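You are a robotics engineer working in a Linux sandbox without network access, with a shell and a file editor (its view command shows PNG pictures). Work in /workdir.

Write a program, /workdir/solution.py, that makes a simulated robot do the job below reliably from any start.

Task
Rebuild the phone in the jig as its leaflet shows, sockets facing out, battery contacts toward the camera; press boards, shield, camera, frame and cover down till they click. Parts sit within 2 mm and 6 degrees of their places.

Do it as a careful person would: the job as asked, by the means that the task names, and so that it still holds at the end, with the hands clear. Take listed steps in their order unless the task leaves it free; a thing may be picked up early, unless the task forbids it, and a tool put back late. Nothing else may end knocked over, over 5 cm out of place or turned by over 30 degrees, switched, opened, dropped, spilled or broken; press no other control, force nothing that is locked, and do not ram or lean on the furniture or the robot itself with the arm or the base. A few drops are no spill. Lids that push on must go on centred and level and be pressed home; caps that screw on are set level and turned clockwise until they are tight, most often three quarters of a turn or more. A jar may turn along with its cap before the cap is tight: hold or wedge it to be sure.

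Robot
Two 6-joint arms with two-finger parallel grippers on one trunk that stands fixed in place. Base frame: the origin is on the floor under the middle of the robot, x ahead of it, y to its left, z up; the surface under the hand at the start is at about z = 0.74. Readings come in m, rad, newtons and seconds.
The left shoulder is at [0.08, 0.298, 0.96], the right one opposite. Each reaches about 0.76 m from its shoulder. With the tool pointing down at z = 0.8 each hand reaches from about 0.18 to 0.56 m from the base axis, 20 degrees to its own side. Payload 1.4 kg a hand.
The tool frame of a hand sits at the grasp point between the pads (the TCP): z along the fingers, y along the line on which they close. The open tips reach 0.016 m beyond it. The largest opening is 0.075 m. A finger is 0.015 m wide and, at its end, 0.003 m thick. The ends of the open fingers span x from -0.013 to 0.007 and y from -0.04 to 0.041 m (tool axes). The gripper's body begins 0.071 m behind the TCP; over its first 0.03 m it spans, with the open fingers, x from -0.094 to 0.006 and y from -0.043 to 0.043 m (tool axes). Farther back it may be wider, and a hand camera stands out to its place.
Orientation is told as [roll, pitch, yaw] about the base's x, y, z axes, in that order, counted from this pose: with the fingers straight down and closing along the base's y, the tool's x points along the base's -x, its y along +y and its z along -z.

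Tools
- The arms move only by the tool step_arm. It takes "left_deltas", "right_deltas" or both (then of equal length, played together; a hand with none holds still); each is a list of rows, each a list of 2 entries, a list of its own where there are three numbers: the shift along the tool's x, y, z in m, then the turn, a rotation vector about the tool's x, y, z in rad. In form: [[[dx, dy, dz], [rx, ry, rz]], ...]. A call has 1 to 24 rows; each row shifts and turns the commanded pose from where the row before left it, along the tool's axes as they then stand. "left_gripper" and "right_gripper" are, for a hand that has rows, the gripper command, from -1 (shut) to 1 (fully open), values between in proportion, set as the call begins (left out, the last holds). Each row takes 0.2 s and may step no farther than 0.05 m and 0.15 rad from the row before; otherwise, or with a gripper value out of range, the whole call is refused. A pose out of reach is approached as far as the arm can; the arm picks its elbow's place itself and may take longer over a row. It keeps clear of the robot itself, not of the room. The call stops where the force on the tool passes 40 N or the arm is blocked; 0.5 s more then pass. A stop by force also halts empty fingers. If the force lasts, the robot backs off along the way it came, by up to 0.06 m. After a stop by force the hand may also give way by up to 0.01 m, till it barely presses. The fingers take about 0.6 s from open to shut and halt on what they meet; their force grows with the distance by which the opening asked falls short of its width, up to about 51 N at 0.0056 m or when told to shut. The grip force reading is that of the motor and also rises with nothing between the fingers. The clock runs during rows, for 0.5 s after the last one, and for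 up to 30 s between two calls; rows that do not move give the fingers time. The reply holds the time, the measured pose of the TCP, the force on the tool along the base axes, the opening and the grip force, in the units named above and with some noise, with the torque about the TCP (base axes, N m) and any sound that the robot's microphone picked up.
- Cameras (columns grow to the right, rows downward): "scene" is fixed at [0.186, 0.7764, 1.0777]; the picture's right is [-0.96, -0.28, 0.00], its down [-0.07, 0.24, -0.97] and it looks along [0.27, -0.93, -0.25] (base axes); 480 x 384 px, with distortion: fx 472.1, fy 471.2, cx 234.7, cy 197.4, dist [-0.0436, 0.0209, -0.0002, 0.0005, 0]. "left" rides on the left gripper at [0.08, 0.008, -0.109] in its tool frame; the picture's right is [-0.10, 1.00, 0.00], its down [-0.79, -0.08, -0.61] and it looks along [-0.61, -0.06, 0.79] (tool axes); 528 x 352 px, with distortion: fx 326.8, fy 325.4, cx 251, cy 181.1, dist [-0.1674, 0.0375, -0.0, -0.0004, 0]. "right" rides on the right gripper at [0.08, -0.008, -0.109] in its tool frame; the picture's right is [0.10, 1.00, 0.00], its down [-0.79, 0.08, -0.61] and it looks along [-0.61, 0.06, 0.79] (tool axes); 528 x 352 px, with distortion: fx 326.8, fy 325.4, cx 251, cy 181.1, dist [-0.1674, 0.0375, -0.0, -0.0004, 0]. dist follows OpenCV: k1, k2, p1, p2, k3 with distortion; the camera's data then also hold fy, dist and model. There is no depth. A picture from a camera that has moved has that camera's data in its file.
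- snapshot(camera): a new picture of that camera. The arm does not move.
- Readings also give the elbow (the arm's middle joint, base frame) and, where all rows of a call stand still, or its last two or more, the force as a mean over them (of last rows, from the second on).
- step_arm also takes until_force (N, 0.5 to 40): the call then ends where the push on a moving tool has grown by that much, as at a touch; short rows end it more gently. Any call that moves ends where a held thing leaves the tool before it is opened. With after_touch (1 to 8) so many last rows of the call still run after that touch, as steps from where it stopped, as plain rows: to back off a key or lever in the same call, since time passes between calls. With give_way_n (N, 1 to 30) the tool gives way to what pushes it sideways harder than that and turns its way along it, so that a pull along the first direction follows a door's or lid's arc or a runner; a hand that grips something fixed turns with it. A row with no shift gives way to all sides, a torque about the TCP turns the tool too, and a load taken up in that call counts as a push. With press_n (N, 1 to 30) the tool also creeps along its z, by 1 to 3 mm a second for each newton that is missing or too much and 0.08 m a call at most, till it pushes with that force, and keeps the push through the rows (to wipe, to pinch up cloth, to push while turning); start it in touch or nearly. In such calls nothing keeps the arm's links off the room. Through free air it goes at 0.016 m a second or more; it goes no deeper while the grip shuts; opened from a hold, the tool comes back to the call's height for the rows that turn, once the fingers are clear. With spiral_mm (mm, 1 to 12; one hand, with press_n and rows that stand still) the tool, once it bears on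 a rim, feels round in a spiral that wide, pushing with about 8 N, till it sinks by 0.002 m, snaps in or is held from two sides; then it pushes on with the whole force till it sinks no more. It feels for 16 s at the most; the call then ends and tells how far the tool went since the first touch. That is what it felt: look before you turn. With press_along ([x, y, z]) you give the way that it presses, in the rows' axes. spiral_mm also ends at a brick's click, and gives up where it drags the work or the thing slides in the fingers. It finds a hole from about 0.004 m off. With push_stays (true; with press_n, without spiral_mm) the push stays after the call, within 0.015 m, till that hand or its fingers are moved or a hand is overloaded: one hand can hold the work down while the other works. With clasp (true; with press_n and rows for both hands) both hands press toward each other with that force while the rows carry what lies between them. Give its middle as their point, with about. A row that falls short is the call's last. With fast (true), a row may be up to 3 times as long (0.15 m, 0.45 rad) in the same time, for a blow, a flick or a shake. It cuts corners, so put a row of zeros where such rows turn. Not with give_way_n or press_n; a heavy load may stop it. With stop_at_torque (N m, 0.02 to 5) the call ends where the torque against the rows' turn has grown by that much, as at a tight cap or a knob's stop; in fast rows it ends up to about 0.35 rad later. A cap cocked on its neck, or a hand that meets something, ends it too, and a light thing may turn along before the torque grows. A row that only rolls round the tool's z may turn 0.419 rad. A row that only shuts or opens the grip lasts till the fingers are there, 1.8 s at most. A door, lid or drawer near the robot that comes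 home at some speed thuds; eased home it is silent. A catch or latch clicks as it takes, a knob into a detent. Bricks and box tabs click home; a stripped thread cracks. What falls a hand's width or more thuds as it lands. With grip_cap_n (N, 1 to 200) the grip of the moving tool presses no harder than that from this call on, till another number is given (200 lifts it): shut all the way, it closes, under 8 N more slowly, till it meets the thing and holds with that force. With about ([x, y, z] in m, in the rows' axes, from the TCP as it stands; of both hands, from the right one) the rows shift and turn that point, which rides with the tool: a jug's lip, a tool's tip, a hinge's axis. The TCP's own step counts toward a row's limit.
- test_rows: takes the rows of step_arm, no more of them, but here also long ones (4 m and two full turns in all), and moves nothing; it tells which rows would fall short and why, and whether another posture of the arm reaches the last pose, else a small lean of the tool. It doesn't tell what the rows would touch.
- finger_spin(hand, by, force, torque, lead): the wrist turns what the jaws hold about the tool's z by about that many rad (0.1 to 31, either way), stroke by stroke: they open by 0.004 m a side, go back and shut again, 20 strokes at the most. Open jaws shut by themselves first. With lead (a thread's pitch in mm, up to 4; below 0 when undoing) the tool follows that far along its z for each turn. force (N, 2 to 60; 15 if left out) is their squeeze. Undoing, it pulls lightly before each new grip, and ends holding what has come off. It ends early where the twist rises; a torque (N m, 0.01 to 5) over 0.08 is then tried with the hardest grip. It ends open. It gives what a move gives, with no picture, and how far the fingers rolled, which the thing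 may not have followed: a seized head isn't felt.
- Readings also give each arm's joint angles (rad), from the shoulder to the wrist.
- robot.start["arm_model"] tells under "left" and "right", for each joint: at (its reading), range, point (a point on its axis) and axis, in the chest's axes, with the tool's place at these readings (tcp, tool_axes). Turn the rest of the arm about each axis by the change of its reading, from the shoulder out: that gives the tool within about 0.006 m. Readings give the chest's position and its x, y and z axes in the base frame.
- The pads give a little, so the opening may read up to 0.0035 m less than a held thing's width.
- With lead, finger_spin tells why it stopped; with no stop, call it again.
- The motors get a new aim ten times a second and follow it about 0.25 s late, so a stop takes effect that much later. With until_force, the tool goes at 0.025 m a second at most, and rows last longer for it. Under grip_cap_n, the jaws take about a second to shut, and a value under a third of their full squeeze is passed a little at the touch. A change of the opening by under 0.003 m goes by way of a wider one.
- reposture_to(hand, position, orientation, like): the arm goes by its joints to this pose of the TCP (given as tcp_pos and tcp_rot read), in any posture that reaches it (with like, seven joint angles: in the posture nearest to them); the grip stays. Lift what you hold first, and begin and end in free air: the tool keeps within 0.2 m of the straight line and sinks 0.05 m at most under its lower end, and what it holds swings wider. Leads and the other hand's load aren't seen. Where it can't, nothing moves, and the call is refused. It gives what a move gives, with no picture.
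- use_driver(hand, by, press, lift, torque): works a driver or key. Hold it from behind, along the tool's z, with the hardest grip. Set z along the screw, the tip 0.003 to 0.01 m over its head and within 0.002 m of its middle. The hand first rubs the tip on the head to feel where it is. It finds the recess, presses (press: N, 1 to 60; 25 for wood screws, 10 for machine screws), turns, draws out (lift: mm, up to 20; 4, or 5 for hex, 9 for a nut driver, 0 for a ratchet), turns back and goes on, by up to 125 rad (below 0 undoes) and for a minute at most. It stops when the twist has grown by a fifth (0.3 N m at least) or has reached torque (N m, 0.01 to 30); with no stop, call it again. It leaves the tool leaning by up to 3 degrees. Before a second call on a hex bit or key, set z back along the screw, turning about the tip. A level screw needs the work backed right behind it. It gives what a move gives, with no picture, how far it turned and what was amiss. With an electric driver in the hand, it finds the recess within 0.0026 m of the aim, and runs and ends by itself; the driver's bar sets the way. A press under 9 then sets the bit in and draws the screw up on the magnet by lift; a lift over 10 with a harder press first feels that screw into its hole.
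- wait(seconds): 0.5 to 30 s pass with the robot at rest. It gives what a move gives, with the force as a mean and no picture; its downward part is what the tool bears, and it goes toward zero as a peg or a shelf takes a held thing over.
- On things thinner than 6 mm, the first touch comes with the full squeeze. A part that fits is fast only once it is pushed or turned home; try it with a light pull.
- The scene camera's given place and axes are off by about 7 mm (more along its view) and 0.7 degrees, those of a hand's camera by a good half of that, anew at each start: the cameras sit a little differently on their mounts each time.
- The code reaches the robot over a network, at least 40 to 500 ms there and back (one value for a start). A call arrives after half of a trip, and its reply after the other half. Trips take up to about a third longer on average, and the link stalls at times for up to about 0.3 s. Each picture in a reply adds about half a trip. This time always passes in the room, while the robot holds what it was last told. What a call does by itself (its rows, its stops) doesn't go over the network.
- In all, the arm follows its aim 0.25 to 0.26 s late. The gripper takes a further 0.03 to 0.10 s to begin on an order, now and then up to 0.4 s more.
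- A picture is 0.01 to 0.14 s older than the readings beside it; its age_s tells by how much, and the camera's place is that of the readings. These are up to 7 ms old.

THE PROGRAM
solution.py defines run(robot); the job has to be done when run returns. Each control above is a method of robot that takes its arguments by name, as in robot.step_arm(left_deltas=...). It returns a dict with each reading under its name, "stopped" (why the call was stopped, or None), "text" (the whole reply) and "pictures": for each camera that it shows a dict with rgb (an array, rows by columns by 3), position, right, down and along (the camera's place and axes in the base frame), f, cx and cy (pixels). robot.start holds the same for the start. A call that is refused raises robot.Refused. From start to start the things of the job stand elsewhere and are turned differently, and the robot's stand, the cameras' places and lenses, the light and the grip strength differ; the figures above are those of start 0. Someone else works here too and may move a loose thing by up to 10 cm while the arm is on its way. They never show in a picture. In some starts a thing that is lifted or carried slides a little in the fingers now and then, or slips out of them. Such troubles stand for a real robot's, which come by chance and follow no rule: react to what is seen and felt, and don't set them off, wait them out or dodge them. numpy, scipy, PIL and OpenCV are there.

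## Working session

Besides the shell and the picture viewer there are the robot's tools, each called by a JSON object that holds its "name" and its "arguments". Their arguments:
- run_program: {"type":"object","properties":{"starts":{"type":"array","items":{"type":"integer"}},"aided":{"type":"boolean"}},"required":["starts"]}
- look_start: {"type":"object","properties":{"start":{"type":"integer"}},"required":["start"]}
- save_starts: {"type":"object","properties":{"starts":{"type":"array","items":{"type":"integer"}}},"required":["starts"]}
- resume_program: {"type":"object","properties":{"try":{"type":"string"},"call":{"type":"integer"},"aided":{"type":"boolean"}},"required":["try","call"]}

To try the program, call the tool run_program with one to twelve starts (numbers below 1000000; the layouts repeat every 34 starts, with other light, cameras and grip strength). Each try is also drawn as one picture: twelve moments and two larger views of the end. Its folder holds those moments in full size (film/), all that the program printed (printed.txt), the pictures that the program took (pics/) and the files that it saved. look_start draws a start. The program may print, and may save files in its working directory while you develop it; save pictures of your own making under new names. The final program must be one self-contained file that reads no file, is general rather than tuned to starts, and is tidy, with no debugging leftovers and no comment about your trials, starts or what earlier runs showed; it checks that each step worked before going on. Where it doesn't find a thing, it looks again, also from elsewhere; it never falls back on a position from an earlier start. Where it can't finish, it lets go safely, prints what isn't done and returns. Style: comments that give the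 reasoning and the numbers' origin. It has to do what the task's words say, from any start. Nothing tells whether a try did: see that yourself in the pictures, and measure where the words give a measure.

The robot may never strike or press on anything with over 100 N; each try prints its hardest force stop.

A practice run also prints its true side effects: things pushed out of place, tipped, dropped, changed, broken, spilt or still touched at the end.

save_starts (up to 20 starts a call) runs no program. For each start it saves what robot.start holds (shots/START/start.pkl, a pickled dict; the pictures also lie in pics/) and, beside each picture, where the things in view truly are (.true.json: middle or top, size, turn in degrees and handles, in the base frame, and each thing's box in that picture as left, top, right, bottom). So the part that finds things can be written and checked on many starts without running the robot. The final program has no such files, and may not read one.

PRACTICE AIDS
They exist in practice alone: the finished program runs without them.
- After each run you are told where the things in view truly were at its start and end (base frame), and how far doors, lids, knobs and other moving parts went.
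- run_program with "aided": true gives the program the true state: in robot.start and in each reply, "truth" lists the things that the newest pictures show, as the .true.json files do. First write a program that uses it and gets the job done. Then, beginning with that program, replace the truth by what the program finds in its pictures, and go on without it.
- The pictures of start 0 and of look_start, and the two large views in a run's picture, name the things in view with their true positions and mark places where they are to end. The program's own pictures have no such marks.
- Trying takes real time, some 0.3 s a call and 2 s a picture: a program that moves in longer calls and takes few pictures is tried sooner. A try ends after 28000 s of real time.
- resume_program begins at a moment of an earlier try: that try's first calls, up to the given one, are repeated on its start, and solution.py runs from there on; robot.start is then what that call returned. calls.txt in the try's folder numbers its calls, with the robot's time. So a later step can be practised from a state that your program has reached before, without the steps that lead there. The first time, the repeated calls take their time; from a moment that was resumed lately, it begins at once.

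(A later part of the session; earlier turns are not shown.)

View /workdir/v/m.png

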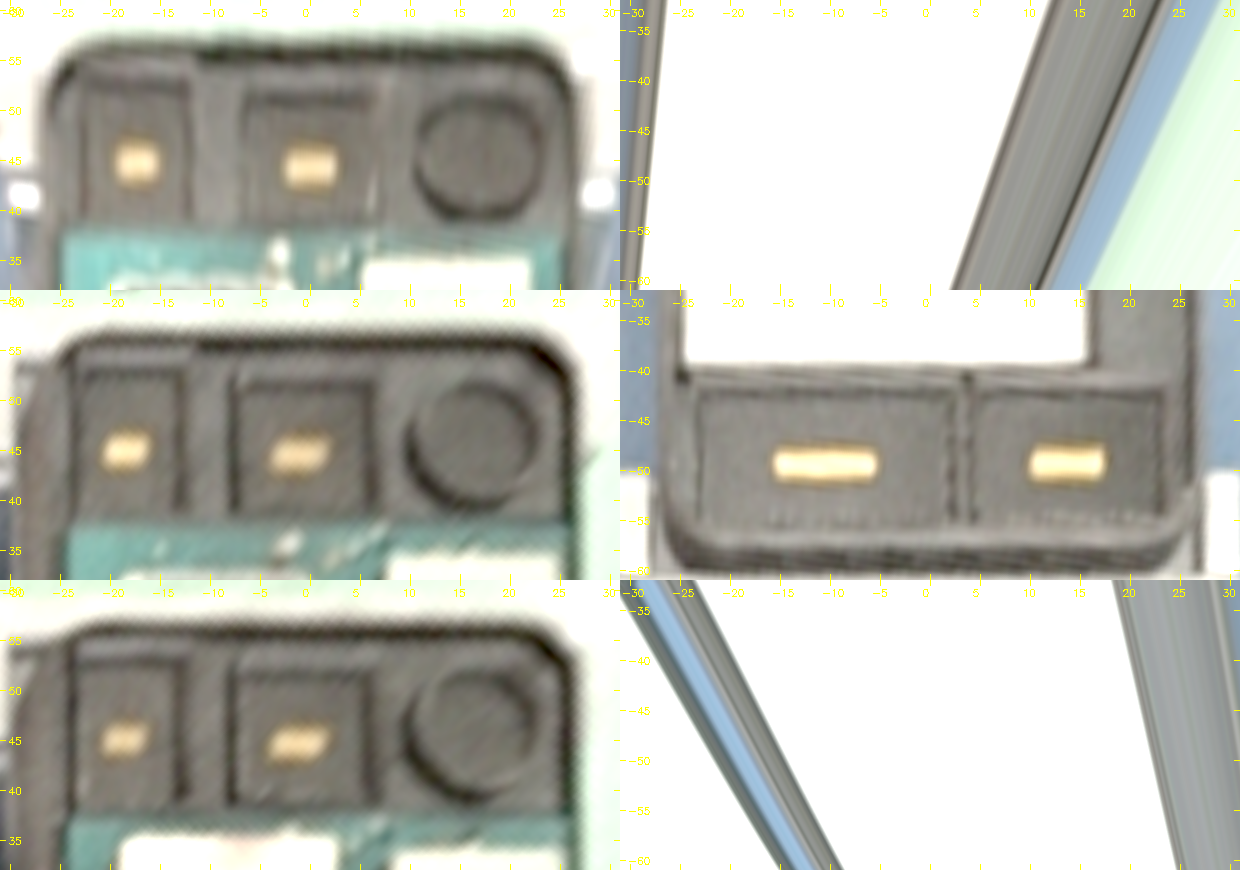

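```bash
cd /workdir; ls; wc -l src/*.py; cat src/a_geometry.py src/b_shapes.py
```

```text
__pycache__
ba.py
build.sh
dev.py
devh.py
ed.py
exp1.py
exp2.py
exp3.py
exp4.py
exp5.py
exp6.py
exp7.py
exp8.py
greyV2.pkl
jigV2.pkl
kin.py
layouts.pkl
m_all.py
m_finger.py
mk.sh
models.py
mont.py
old
par.json
pics
prog.py
rect.py
runs
sh.sh
shots
solution.py
src
start0
t24.py
t5.py
t_seek.py
t_seek2.py
tools.py
u1.py
u2.py
u3.py
u4.py
u5.py
u6.py
u7.py
v
vis.py
whiteV3.pkl
zz.py
   80 src/a_geometry.py
  205 src/b_shapes.py
  311 src/c_vision.py
  248 src/d_arm.py
  263 src/e_bench.py
  434 src/f_job.py
 1541 total
import copy
import itertools
import re

import cv2
import numpy as np
from scipy.linalg import block_diag
from scipy.ndimage import gaussian_filter1d
from scipy.spatial import ConvexHull
from scipy.spatial.transform import Rotation


# ---------------------------------------------------------------------------------------------
# Poses are 4 x 4 matrices in mm. A twist is a small shift (mm) followed by a turn (rad), and a
# spread is the covariance of such a twist.

def turn(vector):
    return cv2.Rodrigues(np.array(vector, float))[0]


def pose(position=(0, 0, 0), axes=None, yaw=0.0):
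    matrix = np.eye(4)
    matrix[:3, :3] = turn([0, 0, np.radians(yaw)]) if axes is None else axes
    matrix[:3, 3] = position
    return matrix


def inverse(matrix):
    return np.linalg.inv(matrix)


def apply(matrix, points):
    return np.asarray(points, float) @ matrix[:3, :3].T + matrix[:3, 3]


def from_twist(twist):
    return pose(twist[:3], turn(twist[3:]))


def to_twist(matrix):
    return np.r_[matrix[:3, 3], Rotation.from_matrix(matrix[:3, :3]).as_rotvec()]


def twist_between(start, end):
    """The shift and the turn from one pose to another, both along the room's axes."""
    return to_twist(pose(end[:3, 3] - start[:3, 3], end[:3, :3] @ start[:3, :3].T))


def moved(start, twist):
    return pose(start[:3, 3] + twist[:3], turn(twist[3:]) @ start[:3, :3])


def raised(start, height):
    return pose([0, 0, height]) @ start


def adjoint(matrix):
    """Carries a twist from the axes of a pose into those that the pose is given in."""
    axes = matrix[:3, :3]
    return np.block([[axes, np.cross(matrix[:3, 3], axes, axisb=0, axisc=0)], [np.zeros((3, 3)), axes]])


def spread(shift, degrees):
    """A spread from standard deviations along and about the three axes."""
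    return np.diag(np.r_[np.broadcast_to(shift, 3), np.radians(np.broadcast_to(degrees, 3))] ** 2)


def root(covariance):
    values, vectors = np.linalg.eigh(covariance)
    return vectors * np.sqrt(np.maximum(values, 0))


def yaw_of(matrix):
    return np.degrees(np.arctan2(matrix[1, 0], matrix[0, 0]))


def lean_of(matrix):
    return np.degrees(np.arccos(np.clip(matrix[2, 2], -1, 1)))


# ---------------------------------------------------------------------------------------------
# Shapes. Each thing is a few convex solids. Its origin is the middle of its underside, and its
# y runs toward the camera end of the phone. Sizes (mm) and colours (RGB) are measured from
# pictures of the hand cameras, to about 0.2 mm. A fourth colour entry of 1 marks a shiny face.

class Solid:
    """A convex body: the planes that bound it, its edges and its colours."""

    def __init__(self, low, high, top, side=None):
        low, high = np.asarray(low, float), np.asarray(high, float)
        self.corners, self.level = np.vstack([low, high]), high[0, 2]
        planes = ConvexHull(self.corners).equations
        self.planes = planes[np.unique(planes.round(4), axis=0, return_index=True)[1]]
        self.edges = np.concatenate([np.stack([high, np.roll(high, -1, 0)], 1),
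                                     np.stack([low, np.roll(low, -1, 0)], 1),
                                     np.stack([low, high], 1)])
        self.top = np.r_[top, 0][:4].astype(float)
        self.side = self.top * [0.7, 0.7, 0.7, 1] if side is None else np.r_[side, 0][:4].astype(float)
        if high[0, 2] - low[0, 2] < 0.1:
            self.edges = self.edges[:len(high)]

    def placed(self, at):
        twin = copy.copy(self)
        twin.corners, twin.edges, twin.planes = apply(at, self.corners), apply(at, self.edges), self.planes @ inverse(at)
        twin.level = self.level + at[2, 3]
        return twin


def span(half_x, half_y, x=0.0, y=0.0):
    return x - half_x, x + half_x, y - half_y, y + half_y


def outline(limits, radius, steps):
    """The corners of a rectangle (left, right, near, far), themselves rounded in so many steps."""
    left, right, near, far = limits
    radius = min(radius, (right - left) / 2 - 0.01, (far - near) / 2 - 0.01)
    centres = [(right - radius, far - radius), (left + radius, far - radius),
               (left + radius, near + radius), (right - radius, near + radius)]
    angles = np.linspace(0, np.pi / 2, steps + 1)
    return np.array([(x + radius * np.cos(angle), y + radius * np.sin(angle))
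                     for quarter, (x, y) in enumerate(centres) for angle in angles + quarter * np.pi / 2])


def prism(corners, low, high, top, side=None):
    ones = np.ones((len(corners), 1))
    return Solid(np.hstack([corners, low * ones]), np.hstack([corners, max(high, low + 0.02) * ones]), top, side)


def block(limits, low, high, top, side=None, radius=0.0):
    return prism(outline(limits, radius, 0 if radius == 0 else 2 if radius < 2 else 4), low, high, top, side)


def disc(radius, low, high, top, side=None, x=0.0, y=0.0):
    return block(span(radius, radius, x, y), low, high, top, side, radius)


def patch(limits, height, colour, radius=0.0):
    """Print on a face."""
    return block(limits, height, height, colour, colour, radius)


def wall(half_x, half_y, radius, width, low, high, top, side):
    """A wall of that width just inside a rounded rectangle."""
    outer = outline(span(half_x, half_y), radius, 3)
    inner = outline(span(half_x - width, half_y - width), radius - width, 3)
    return [prism(np.array([outer[i - 1], outer[i], inner[i], inner[i - 1]]), low, high, top, side)
            for i in range(len(outer))]


MAT_COLOUR = (108, 138, 115)
SILVER, SILVER_SIDE = (130, 132, 122, 1), (105, 106, 96, 1)
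CHIP, DARK = (42, 43, 42), (22, 22, 21)
PINK, PINK_SIDE = (165, 110, 118), (85, 56, 58)
BOTH = (-1, 1)


def jig_shape():
    blue, steel, steel_side = (50, 72, 105), (120, 125, 125, 1), (80, 92, 95)
    solids = [block(span(41.8, 79.7), -24, -16.9, blue, (32, 50, 70), 5.6), block(span(22, 48.5), -16.9, 0, blue, blue)]
    solids += [disc(3, -15.3, -15.3, (130, 132, 130), x=36 * i, y=74 * j) for i in BOTH for j in BOTH]
    for j in BOTH:
        solids += [block(span(31.9, 6.8, y=55.2 * j), -16.9, 0.3, (95, 98, 98), steel_side),
                   block(span(31.9, 1.55, y=60.45 * j), 0.3, 1.1, steel, steel_side)]
        solids += [block(span(1.55, 5.3, 30.35 * i, 53.6 * j), 0.3, 1.1, steel, steel_side) for i in BOTH]
    return solids


def chassis_shape():
    gold, bed = (165, 125, 65), (85, 85, 72, 1)
    return [block(span(27.5, 57.5), 0, 3.1, (36, 36, 35), (33, 33, 31), 6.7),
            *wall(27.5, 57.5, 6.7, 1.0, 3.1, 4.4, (44, 44, 42), (30, 30, 29)),
            block((-24.45, 24.45, 11, 36), 3.1, 4, bed, DARK), block((18.45, 24.45, -18, 11), 3.1, 4, bed, DARK),
            patch(span(20, 23, -4.45, -15.5), 3.12, (135, 137, 135)),
            patch((-20, 11.1, -27.6, -2.5), 3.16, (160, 162, 160), 1.5),
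            patch(span(1.9, 1, -17.55, 46.4), 3.2, gold), patch(span(2.45, 1, 0, 45.95), 3.2, gold),
            patch(span(4.85, 1, -10.5, -48), 3.2, gold), patch(span(3.45, 1, 14.1, -48), 3.2, gold)]


def white_board_shape():
    posts = [(2.7, 4.5, -56, -14), (3.2, 3.4, 40, -14), (5.6, 4, 22, -60), (6.1, 4.6, 34, 56),
             (3.7, 3.9, -8, -14), (8.2, 3.9, -42, -60), (17, 8.3, -46, 54), (1.8, 5.8, -24.6, 28.8)]
    return [block(span(84.5, 84.5), 0, 5.6, (165, 165, 162), (95, 98, 92), 5.6),
            *(block(span(*post), 5.6, 12 if post[2] == 34 else 14, PINK, PINK_SIDE) for post in posts)]


def grey_board_shape():
    return [block(span(84.8, 99.9), 0, 5.3, (105, 108, 112, 1), (70, 72, 75, 1), 5.7),
            block(span(15.1, 12, 0, -76), 5.3, 14, PINK, PINK_SIDE)]


def logic_shape():
    teal, teal_side, fence = (38, 88, 86), (25, 48, 44), (150, 150, 143, 1)
    return [block((-24.55, 24.55, 1.9, 27.1), 0, 1, teal, teal_side), block((18.4, 24.55, -27.1, 1.9), 0, 1, teal, teal_side),
            block(span(7.9, 6.95, 13, 14.6), 1, 3.6, SILVER, SILVER_SIDE),
            block(span(8.6, 6.5, -11, 14.6), 1, 2.6, fence, fence), patch(span(7.6, 5.5, -11, 14.6), 2.6, (38, 44, 46))]


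def shield_shape():
    return [block(span(10.15, 8.15), 0, 2.7, (155, 157, 145, 1), SILVER_SIDE),
            *(patch(span(0.4, 0.4, 3.5 * i, -4.4), 2.7, CHIP) for i in range(-2, 3))]


def buzzer_shape():
    return [disc(5.4, 0, 4.3, (140, 105, 45, 1), (125, 100, 45)), disc(3.5, 4.3, 4.8, CHIP, CHIP)]


def earphone_shape():
    return [block(span(4.4, 6.9), 0, 4.8, (42, 76, 125), (33, 50, 80)), patch(span(3.3, 1.6, -0.3, -3.4), 4.8, (125, 105, 60, 1))]


def camera_shape():
    return [block(span(5.9, 5.9), 0, 5.25, SILVER, SILVER_SIDE), disc(4.35, 5.25, 7.2, (45, 45, 48), (28, 28, 28)),
            disc(2.2, 7.2, 7.2, (40, 62, 90))]


def speaker_shape():
    return [block(span(8.4, 6.05), 0, 4.6, (50, 52, 50), (34, 36, 34)),
            patch(span(7.35, 5.1), 4.62, (165, 167, 165), 2.6), patch(span(5.55, 3.35), 4.66, (55, 57, 58), 1.9)]


def port_shape():
    return [block(span(12, 6.15), 0, 1.2, (42, 110, 52), (30, 66, 33)),
            block(span(4.2, 3.05, 0.5, -2.9), 1.2, 4.35, SILVER, SILVER_SIDE),
            block(span(4.4, 2.65, 0.5, 3.4), 1.2, 4, CHIP, DARK), block(span(2, 1.8, -8.9), 1.2, 1.8, (115, 95, 48))]


def frame_shape():
    white, white_side = (185, 190, 186), (150, 158, 148)
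    left, right, near, far = -25.5, 15.9, -39.1, 8.1        # the battery's window
    deck = outline(span(28.2, 58.3), 7.3, 3)
    pieces = [np.vstack([deck[deck[:, 1] > 0], [(-28.2, far), (28.2, far)]]),
              np.vstack([deck[deck[:, 1] < 0], [(28.2, near), (-28.2, near)]]),
              outline((-28.2, left, near, far), 0, 0), outline((right, 28.2, near, far), 0, 0)]
    screws = [(-21.9, 50), (-21.9, 14.3), (21.2, 30.1), (21.2, 14.2), (20.1, -42.3), (-0.5, -53.2)]
    return [*wall(29.55, 59.7, 8.8, 1.6, 0, 4.4, white, white_side), *wall(28.2, 58.3, 7.3, 1.2, 4.4, 7, white, white_side),
            *(prism(piece, 7, 7.45, white, white_side) for piece in pieces),
            patch(span(6.55, 6, -0.3, 46.4), 7.45, (70, 55, 58, 1)),
            *(patch(span(0.95, 0.95, x, y), 7.45, (70, 72, 70)) for x, y in screws),
            *(patch(span(5.3, 0.3, 13.65, -48 + 2.2 * i), 7.45, (65, 60, 60)) for i in (-1, 0, 1))]


def battery_shape():
    yellow = (135, 140, 40)
    return [block(span(19.7, 22.8), 0, 5.9, (42, 42, 38), (30, 33, 30), 0.85),
            patch((-18.6, 18.7, -22.2, -17.3), 5.9, yellow), patch((-11.5, 11.6, -2.1, 6.1), 5.9, yellow),
            patch((-17.1, -5.9, 19, 22.6), 5.9, (140, 112, 60))]       # the contacts, at the end of +y


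def cover_shape():
    return [block(span(29.4, 59.55), 0, 4.3, (150, 45, 45), (95, 34, 32), 9),
            patch(span(5.35, 5.35, 0.1, 46.5), 4.3, (40, 36, 36, 1), 4), disc(1.8, 4.3, 4.3, (190, 185, 165), x=11.15, y=46.7),
            *(patch(span(5.4, 0.3, 13.85, -48.2 + 2.2 * i), 4.3, (50, 22, 22)) for i in (-1, 0, 1))]


def fingers_shape(gap):
    """Both fingers along the tool's axes; their side toward the camera is flat, at x = 6.5."""
    grey = (52, 54, 53)
    # For each cross section: z, x of the back, how far the inner face recedes, thickness.
    sections = [(16, -5.8, 0, 2.8), (-10.6, -28, 0.6, 6.9), (-45, -61.8, 3.5, 18.4), (-80, -90, 3.5, 23)]
    solids = []
    for side in BOTH:
        rings = [[(back, side * (gap / 2 + inner), z), (6.5, side * (gap / 2 + inner), z),
                  (6.5, side * (gap / 2 + inner + thick), z), (back, side * (gap / 2 + inner + 1), z)]
                 for z, back, inner, thick in sections]
        tip, shank, base = (Solid(upper, lower, grey, grey) for lower, upper in zip(rings, rings[1:]))
        shank.edges, base.edges = shank.edges[8:], base.edges[:0]       # the base only hides things
        solids += [tip, shank, base]
    return solids


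class Thing:
    """A shape, its pose and the spread of that. The pose of what a hand carries is in its camera's axes."""

    def __init__(self, name, solids):
        self.name = name
        self.pose, self.spread, self.carried = None, np.zeros((6, 6)), False
        self.reshape(solids)

    def reshape(self, solids):
        self.solids = solids
        self.edges = np.concatenate([solid.edges for solid in solids])
        self.corners = np.concatenate([solid.corners for solid in solids])
        self.height = self.corners[:, 2].max()
```

```bash
cd /workdir; cat src/c_vision.py
```

```text
# ---------------------------------------------------------------------------------------------
# Seeing. The readings are off by more than the parts may be, so every pose that matters comes
# from laying the shapes' edges over those of a picture.

class Picture:
    """A picture, addressed in the pixels of an ideal pinhole camera centred on its axis."""

    def __init__(self, data):
        self.rgb = np.asarray(data["rgb"], np.float32)
        self.f = data["f"]
        self.scale = np.array([data["f"], data.get("fy", data["f"])])
        self.centre = np.array([data["cx"], data["cy"]])
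        self.dist = data.get("dist", np.zeros(5))
        axes = np.array([data["right"], data["down"], data["along"]]).T
        self.pose = pose(1000 * np.array(data["position"]), Rotation.from_matrix(axes).as_matrix())

    def halved(self):
        small = copy.copy(self)
        small.rgb, small.f, small.scale, small.centre = cv2.pyrDown(self.rgb), self.f / 2, self.scale / 2, self.centre / 2
        return small

    def project(self, points):
        return self.f * points[..., :2] / np.maximum(points[..., 2:], 1.0)

    def pixels(self, uv):
        k1, k2, p1, p2, k3 = self.dist
        x, y = uv[..., 0] / self.f, uv[..., 1] / self.f
        r2 = np.minimum(x * x + y * y, 2.0)         # the lens's polynomial folds back far outside the picture
        radial = 1 + r2 * (k1 + r2 * (k2 + r2 * k3))
        bent = np.stack([x * radial + 2 * p1 * x * y + p2 * (r2 + 2 * x * x),
                         y * radial + 2 * p2 * x * y + p1 * (r2 + 2 * y * y)], -1)
        return bent * self.scale + self.centre

    def inside(self, uv, margin=2):
        xy = self.pixels(uv)
        return ((xy >= margin) & (xy <= np.array(self.rgb.shape[1::-1]) - 1 - margin)).all(-1)

    def sample(self, uv):
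        xy = self.pixels(uv).astype(np.float32)
        return cv2.remap(self.rgb, xy, None, cv2.INTER_CUBIC, borderMode=cv2.BORDER_REPLICATE)


def cast(rays, placed):
    """Depth, colour and owner of what each ray (x / z, y / z) meets first, of (thing, pose in the camera)."""
    shape = rays.shape[:-1]
    u, v = np.ascontiguousarray(rays.reshape(-1, 2).T)
    rays = np.array([u, v, np.ones(len(u))])
    depth, owner = np.full(len(u), 1e6), np.full(len(u), -1)
    colour = np.tile(np.r_[MAT_COLOUR, 0.0], (len(u), 1))
    for index, (thing, at) in enumerate(placed):
        for solid in thing.solids:
            corners = apply(at, solid.corners)
            box = corners[:, :2] / np.maximum(corners[:, 2:], 1.0)
            low, high = box.min(0), box.max(0)
            near = np.flatnonzero((u >= low[0]) & (u <= high[0]) & (v >= low[1]) & (v <= high[1]))
            normals = solid.planes[:, :3] @ at[:3, :3].T
            outside = solid.planes[:, 3] - normals @ at[:3, 3]
            front = outside > 0
            if not len(near) or not front.any():
                continue
            # In terms of 1 / depth, a ray enters at the least value of the faces turned to the camera.
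            nearness = (normals / -outside[:, None]) @ rays[:, near]
            face, enter = nearness[front].argmin(0), nearness[front].min(0)
            hit = (enter > nearness[~front].max(0)) & (enter * depth[near] > 1)
            depth[near[hit]], owner[near[hit]] = 1 / enter[hit], index
            upward = solid.planes[front, 2][face[hit]] > 0.7
            colour[near[hit]] = np.where(upward[:, None], solid.top, solid.side)
    return depth.reshape(shape), colour.reshape(shape + (4,)), owner.reshape(shape)


class Edges:
    """Points on the visible edges of the first few placed things, and where the picture has each."""

    SPACING = 3.5       # px between the points of an edge
    STEP = 0.5          # px between the samples of a profile across it
    HALF = 6            # samples to either side that make up a profile; the lens blurs by about 1 px

    def __init__(self, picture, placed, count, reach):
        rows = np.vstack([self.strew(picture, *placed[index], index) for index in range(count)])
        rows = rows[picture.inside(picture.project(rows[:, :3]), 4)]
        uv, normal = picture.project(rows[:, :3]), rows[:, [4, 3]] * [1, -1]
        depth, colour, _ = cast(self.across(uv, normal, np.array([-0.05, 0.05])) / picture.f, placed)
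        seen = (depth.min(1) > rows[:, 2] - 0.3) & (np.abs(colour[:, 0] - colour[:, 1]).max(1) > 12)
        self.points, self.uv, self.normal = rows[seen, :3], uv[seen], normal[seen]
        self.weight, self.owner = rows[seen, 5], rows[seen, 6].astype(int)
        self.place = self.worth = np.zeros((0, 3))
        if seen.any():
            self.find(picture, placed, reach, colour[seen, :, 3].max(1) > 0)

    def strew(self, picture, thing, at, index):
        """Rows of: point in the camera, direction in the picture, weight, index."""
        ends = apply(at, thing.edges)
        ends = ends[ends[:, :, 2].min(1) > 10]
        line = np.diff(picture.project(ends), axis=1)[:, 0]
        length = np.linalg.norm(line, axis=1)
        count = np.where(length < 0.8, 0, np.maximum(1, np.round(length / self.SPACING))).astype(int)
        which = np.repeat(np.arange(len(ends)), count)
        share = (np.arange(len(which)) - np.repeat(np.cumsum(count) - count, count) + 0.5) / count[which]
        start, end = ends[which, 0], ends[which, 1]
        along = share * start[:, 2] / (share * start[:, 2] + (1 - share) * end[:, 2])
        return np.c_[start + along[:, None] * (end - start), line[which] / length[which, None],
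                     np.minimum(1, length[which] / count[which] / self.SPACING), np.full(len(which), index)]

    @staticmethod
    def across(uv, normal, offsets):
        return uv[:, None] + offsets[:, None] * normal[:, None]

    def find(self, picture, placed, reach, shiny):
        """Sets the three best places of each point along its normal (px), and their worth (0 to 1)."""
        step, half, extra = self.STEP, self.HALF, round(reach / self.STEP)
        offsets = np.arange(-half, half + 1) * step
        window = np.exp(-0.5 * (offsets / 2.0) ** 2)

        # The change of colour to be expected across the edge, neighbouring edges included.
        near = self.across(self.uv, self.normal, (np.arange(-half - 1, half + 1) + 0.5) * step)
        expected = np.diff(cast(near / picture.f, placed)[1][..., :3], axis=1)
        expected = gaussian_filter1d(expected, 0.9 / step, axis=1, mode="constant")
        size = np.sqrt((expected ** 2).sum(2) @ window)[:, None] + 1e-3

        # The change found in the picture, averaged along the edge against the grain.
        far = self.across(self.uv, self.normal, (np.arange(-half - extra - 1, half + extra + 1) + 0.5) * step)
        along = (self.normal[:, ::-1] * [-1, 1])[:, None]
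        found = sum(picture.sample(far + side * along) for side in (-1.2, 0, 1.2)) / 3
        found = gaussian_filter1d(np.diff(found, axis=1), 0.5 / step, axis=1)
        found = np.lib.stride_tricks.sliding_window_view(found, len(window), axis=1)
        response = np.einsum("nsck,nkc->ns", found, window[:, None] * expected) / size
        energy = np.sqrt(np.einsum("nsck,nsck,k->ns", found, found, window))
        gain = response / size

        # A shiny face may mirror anything, so a plain step of any colour counts as its edge too.
        bump = np.exp(-0.5 * (offsets / 0.9) ** 2)
        plain = np.linalg.norm(found[shiny] @ (bump * window / np.sqrt(window @ bump ** 2)), axis=2)
        odd = plain.max(1) > 1.4 * response[shiny].max(1)
        odd_rows = np.flatnonzero(shiny)[odd]
        response[odd_rows], gain[shiny] = plain[odd], 1
        self.weight[odd_rows] *= 0.5

        # A peak is worth more the more alike the profiles are, in form and, within what light does, in size.
        before, middle, after = response[:, :-2], response[:, 1:-1], response[:, 2:]
        likeness, gain = middle / (energy[:, 1:-1] + 1), gain[:, 1:-1]
        worth = (np.clip((likeness - 0.45) / 0.35, 0, 1) * np.clip((gain - 0.15) / 0.35, 0, 1)
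                 * np.clip(4 / np.maximum(gain, 1e-3) - 0.5, 0.3, 1) * np.clip(middle / 10, 0, 1))
        worth *= (middle > before) & (middle >= after)
        place = step * (np.arange(1 - extra, extra) + 0.5 * (after - before) / np.maximum(2 * middle - after - before, 1e-6))
        best = np.argsort(-worth, axis=1)[:, :3]
        self.worth = np.take_along_axis(worth, best, 1) * self.weight[:, None]
        self.place = np.where(self.worth > 0, np.take_along_axis(place, best, 1), 0)

    def slopes(self, picture, frame):
        """How far each point moves along its normal (px) for a twist of that frame."""
        depth = self.points[:, 2:]
        pull = picture.f * np.c_[self.normal / depth, -(self.normal * self.points[:, :2]).sum(1, keepdims=True) / depth ** 2]
        pull = pull @ frame[:3, :3]
        return np.c_[pull, np.cross(apply(inverse(frame), self.points), pull)]


def agreement(place, worth, shift, scale):
    """For points shifted so: the weight and the place of the peak that suits each best."""
    weights = worth / (1 + ((place - shift[:, None]) / scale) ** 2) ** 2
    best = weights.argmax(1), np.arange(len(place))
    return weights[best[::-1]], place[best[::-1]]


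def refine(slopes, place, worth, centre, start, scales):
    """A robust fit of unknowns that are expected at centre, give or take 1. Gives them, their score, their precision."""
    unknowns = start
    for scale in scales:
        weights, places = agreement(place, worth, slopes @ unknowns, scale)
        weighted = slopes.T * (weights / scale ** 2)
        precision = weighted @ slopes + np.eye(len(start))
        unknowns = np.linalg.solve(precision, weighted @ places + centre)
    score = agreement(place, worth, slopes @ unknowns, 1.5 * scales[-1])[0].sum() - 0.5 * np.sum((unknowns - centre) ** 2)
    return unknowns, score, precision


def explore(slopes, place, worth, centre):
    """The same where wrong edges may lie nearer than the right ones: refines the best of many random guesses."""
    guesses = centre + np.random.default_rng(0).standard_normal((1200, len(centre))) * np.linspace(0.3, 1.5, 1200)[:, None]
    some = slice(None, None, 1 + len(place) // 250)
    misses = place[some] - (guesses @ slopes[some].T)[..., None]
    scores = (worth[some] / (1 + misses ** 2 / 6) ** 2).max(2).sum(1) - 0.5 * ((guesses - centre) ** 2).sum(1)
    starts = [np.zeros(len(centre)), *guesses[np.argsort(-scores)[:10]]]
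    return max((refine(slopes, place, worth, centre, start, (3, 2.2, 1.6, 1.2, 1, 0.8)) for start in starts), key=lambda fit: fit[1])[0]


class View:
    """The poses of a camera and of the traced things that explain a picture best. Other things only hide these."""

    def __init__(self, picture, camera, pivot, camera_spread, traced, others=(), guess=None):
        self.picture, self.traced, self.others = picture, list(traced), list(others)
        self.first_camera, self.pivot = camera, pose(pivot)
        self.first_poses = [thing.pose for thing in traced]
        # Six unknowns for the camera (about the pivot) and for each thing, in units of their spreads.
        self.roots = [root(camera_spread)] + [root(thing.spread) for thing in traced]
        self.unknowns = np.zeros((len(self.roots), 6)) if guess is None else guess
        self.update()
        for level, reach in ((picture.halved(), 11), (picture, 7), (picture, 3), (picture, 2.5)):
            self.fit(level, reach)

    def update(self):
        twists = [from_twist(factor @ unknowns) for factor, unknowns in zip(self.roots, self.unknowns)]
        self.camera = self.pivot @ twists[0] @ inverse(self.pivot) @ self.first_camera
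        self.poses = [first @ twist for first, twist in zip(self.first_poses, twists[1:])]
        room = inverse(self.camera)
        poses = self.poses + [thing.pose for thing in self.others]
        self.placed = [(thing, at if thing.carried else room @ at) for thing, at in zip(self.traced + self.others, poses)]

    def fit(self, picture, reach):
        edges = Edges(picture, self.placed, len(self.traced), reach)
        standing = ~np.array([thing.carried for thing in self.traced])[edges.owner]
        blocks = [-edges.slopes(picture, inverse(self.camera) @ self.pivot) * standing[:, None]]
        blocks += [edges.slopes(picture, at) * (edges.owner == index)[:, None]
                   for index, (_, at) in enumerate(self.placed[:len(self.traced)])]
        blocks = [block_slopes @ factor for block_slopes, factor in zip(blocks, self.roots)]

        # Whatever may be more than 1 px off is first sought by itself, the camera before the things.
        steps, shift = np.zeros_like(self.unknowns), np.zeros(len(edges.place))
        for index, slopes in enumerate(blocks if reach > 3 else []):
            rows = slopes.any(1)
            if rows.any() and np.sqrt((slopes[rows] ** 2).sum(1).mean()) > 1:
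                steps[index] = explore(slopes[rows], edges.place[rows] - shift[rows, None], edges.worth[rows], -self.unknowns[index])
                shift += slopes @ steps[index]
        slopes = np.hstack(blocks)
        steps, _, precision = refine(slopes, edges.place, edges.worth, -self.unknowns.ravel(), steps.ravel(),
                                              (1.5, 1.2, 1, 0.8, 0.7, 0.7))
        self.unknowns = self.unknowns + steps.reshape(-1, 6)
        factors = block_diag(*self.roots)
        self.covariance = factors @ np.linalg.solve(precision, factors.T)
        self.found = np.bincount(edges.owner, agreement(edges.place, edges.worth, slopes @ steps, 1.0)[0], len(self.traced))
        self.sought = np.bincount(edges.owner, edges.weight, len(self.traced))
        # A third of the edges finds a peak by chance, so a fit gains nothing by bringing more of them into view.
        self.merit = self.found.sum() - 0.3 * self.sought.sum() - 0.5 * np.sum(self.unknowns ** 2)
        self.update()

    def support(self, *things):
        """The share of those things' edges that the picture bears out."""
        which = [self.traced.index(thing) for thing in things]
        return self.found[which].sum() / (self.sought[which].sum() + 1)

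    def spread_of(self, thing=None):
        first = 0 if thing is None else 6 * self.traced.index(thing) + 6
        return self.covariance[first:first + 6, first:first + 6]

    def pose_of(self, thing):
        return self.poses[self.traced.index(thing)]


def best_view(picture, camera, pivot, camera_spread, traced, others=(), good=0.6, restarts=6):
    """Edges are sought within 22 px only, so where the first fit is poor it is begun anew elsewhere."""
    best = View(picture, camera, pivot, camera_spread, traced, others)
    random = np.random.default_rng(0)
    for _ in range(restarts):
        if best.support(*traced) > good:
            break
        guess = 1.3 * random.standard_normal(best.unknowns.shape)
        best = max(best, View(picture, camera, pivot, camera_spread, traced, others, guess), key=lambda view: view.merit)
    return best


class Plan:
    """A picture redrawn as if from above, for a level plane; in it a thing of unknown place and turn can be sought."""

    def __init__(self, picture, camera, hiding, limits, height, cell):
        self.camera, self.height, self.cell = camera, height, cell
        self.corner = np.array([limits[0], limits[2]], float)
        x, y = np.meshgrid(np.arange(limits[0], limits[1], cell), np.arange(limits[2], limits[3], cell))
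        points = apply(inverse(camera), np.stack([x, y, np.full(x.shape, height)], -1))
        uv = picture.project(points)
        self.seen = picture.inside(uv) & (points[..., 2] > 30) & (cast(uv / picture.f, hiding)[2] < 0)
        self.seen = cv2.erode(self.seen.astype(np.uint8), np.ones((3, 3))) > 0
        self.rgb = cv2.GaussianBlur(picture.sample(uv), (0, 0), 0.7)
        self.rgb[~self.seen] = np.median(self.rgb[self.seen], axis=0) if self.seen.any() else 0

    def paint(self, solids, at, slant, radius, ground):
        """The solids as this plan would show them round its middle cell, painted from the lowest up."""
        size = 2 * radius + 1
        canvas = np.tile(np.float32(ground), (2 * size, 2 * size, 1))
        for solid in sorted(solids, key=lambda solid: solid.level):
            corners = apply(at, solid.corners)
            flat = (corners[:, :2] + (corners[:, 2:] - self.height) * slant) / self.cell + radius + 0.25
            flat = np.round(16 * flat).astype(np.int32)
            cv2.fillConvexPoly(canvas, cv2.convexHull(flat), solid.side[:3].tolist(), shift=3)
            cv2.fillConvexPoly(canvas, flat[len(flat) // 2:], solid.top[:3].tolist(), shift=3)
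        return cv2.GaussianBlur(cv2.resize(canvas, (size, size), interpolation=cv2.INTER_AREA), (0, 0), 0.7)

    def matches(self, solids, foot, yaws, tile, ground=MAT_COLOUR, count=4):
        """The likeliest poses of solids that stand at that height."""
        reach = max(np.linalg.norm(solid.corners[:, :2], axis=1).max() for solid in solids)
        radius, side = int(reach / self.cell) + 3, int(tile / self.cell)
        padded = cv2.copyMakeBorder(self.rgb, *[radius] * 4, cv2.BORDER_REPLICATE)
        found = []
        # A thing is seen at a slant that changes across the plan, so it is painted anew for each tile.
        for row, column in itertools.product(range(0, self.seen.shape[0], side), range(0, self.seen.shape[1], side)):
            seen = self.seen[row:row + side, column:column + side]
            if seen.mean() < 0.05:
                continue
            area = padded[row:row + len(seen) + 2 * radius, column:column + seen.shape[1] + 2 * radius]
            middle = self.corner + self.cell * (np.array([column, row]) + side / 2)
            slant = (middle - self.camera[:2, 3]) / (self.camera[2, 3] - self.height)
            for yaw in yaws:
                template = self.paint(solids, pose([0, 0, foot], yaw=yaw), slant, radius, ground)
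                _, score, _, cell = cv2.minMaxLoc(cv2.matchTemplate(area, template, cv2.TM_CCOEFF_NORMED))
                found.append((score, pose([*(self.corner + self.cell * (np.array(cell) + [column, row])), foot], yaw=yaw)))
        kept = []
        for _, at in sorted(found, key=lambda pair: -pair[0]):
            if len(kept) < count and all(np.linalg.norm(to_twist(inverse(other) @ at) * [1, 1, 1, 0, 0, reach]) > 0.4 * reach
                                         for other in kept):
                kept.append(at)
        return kept
```

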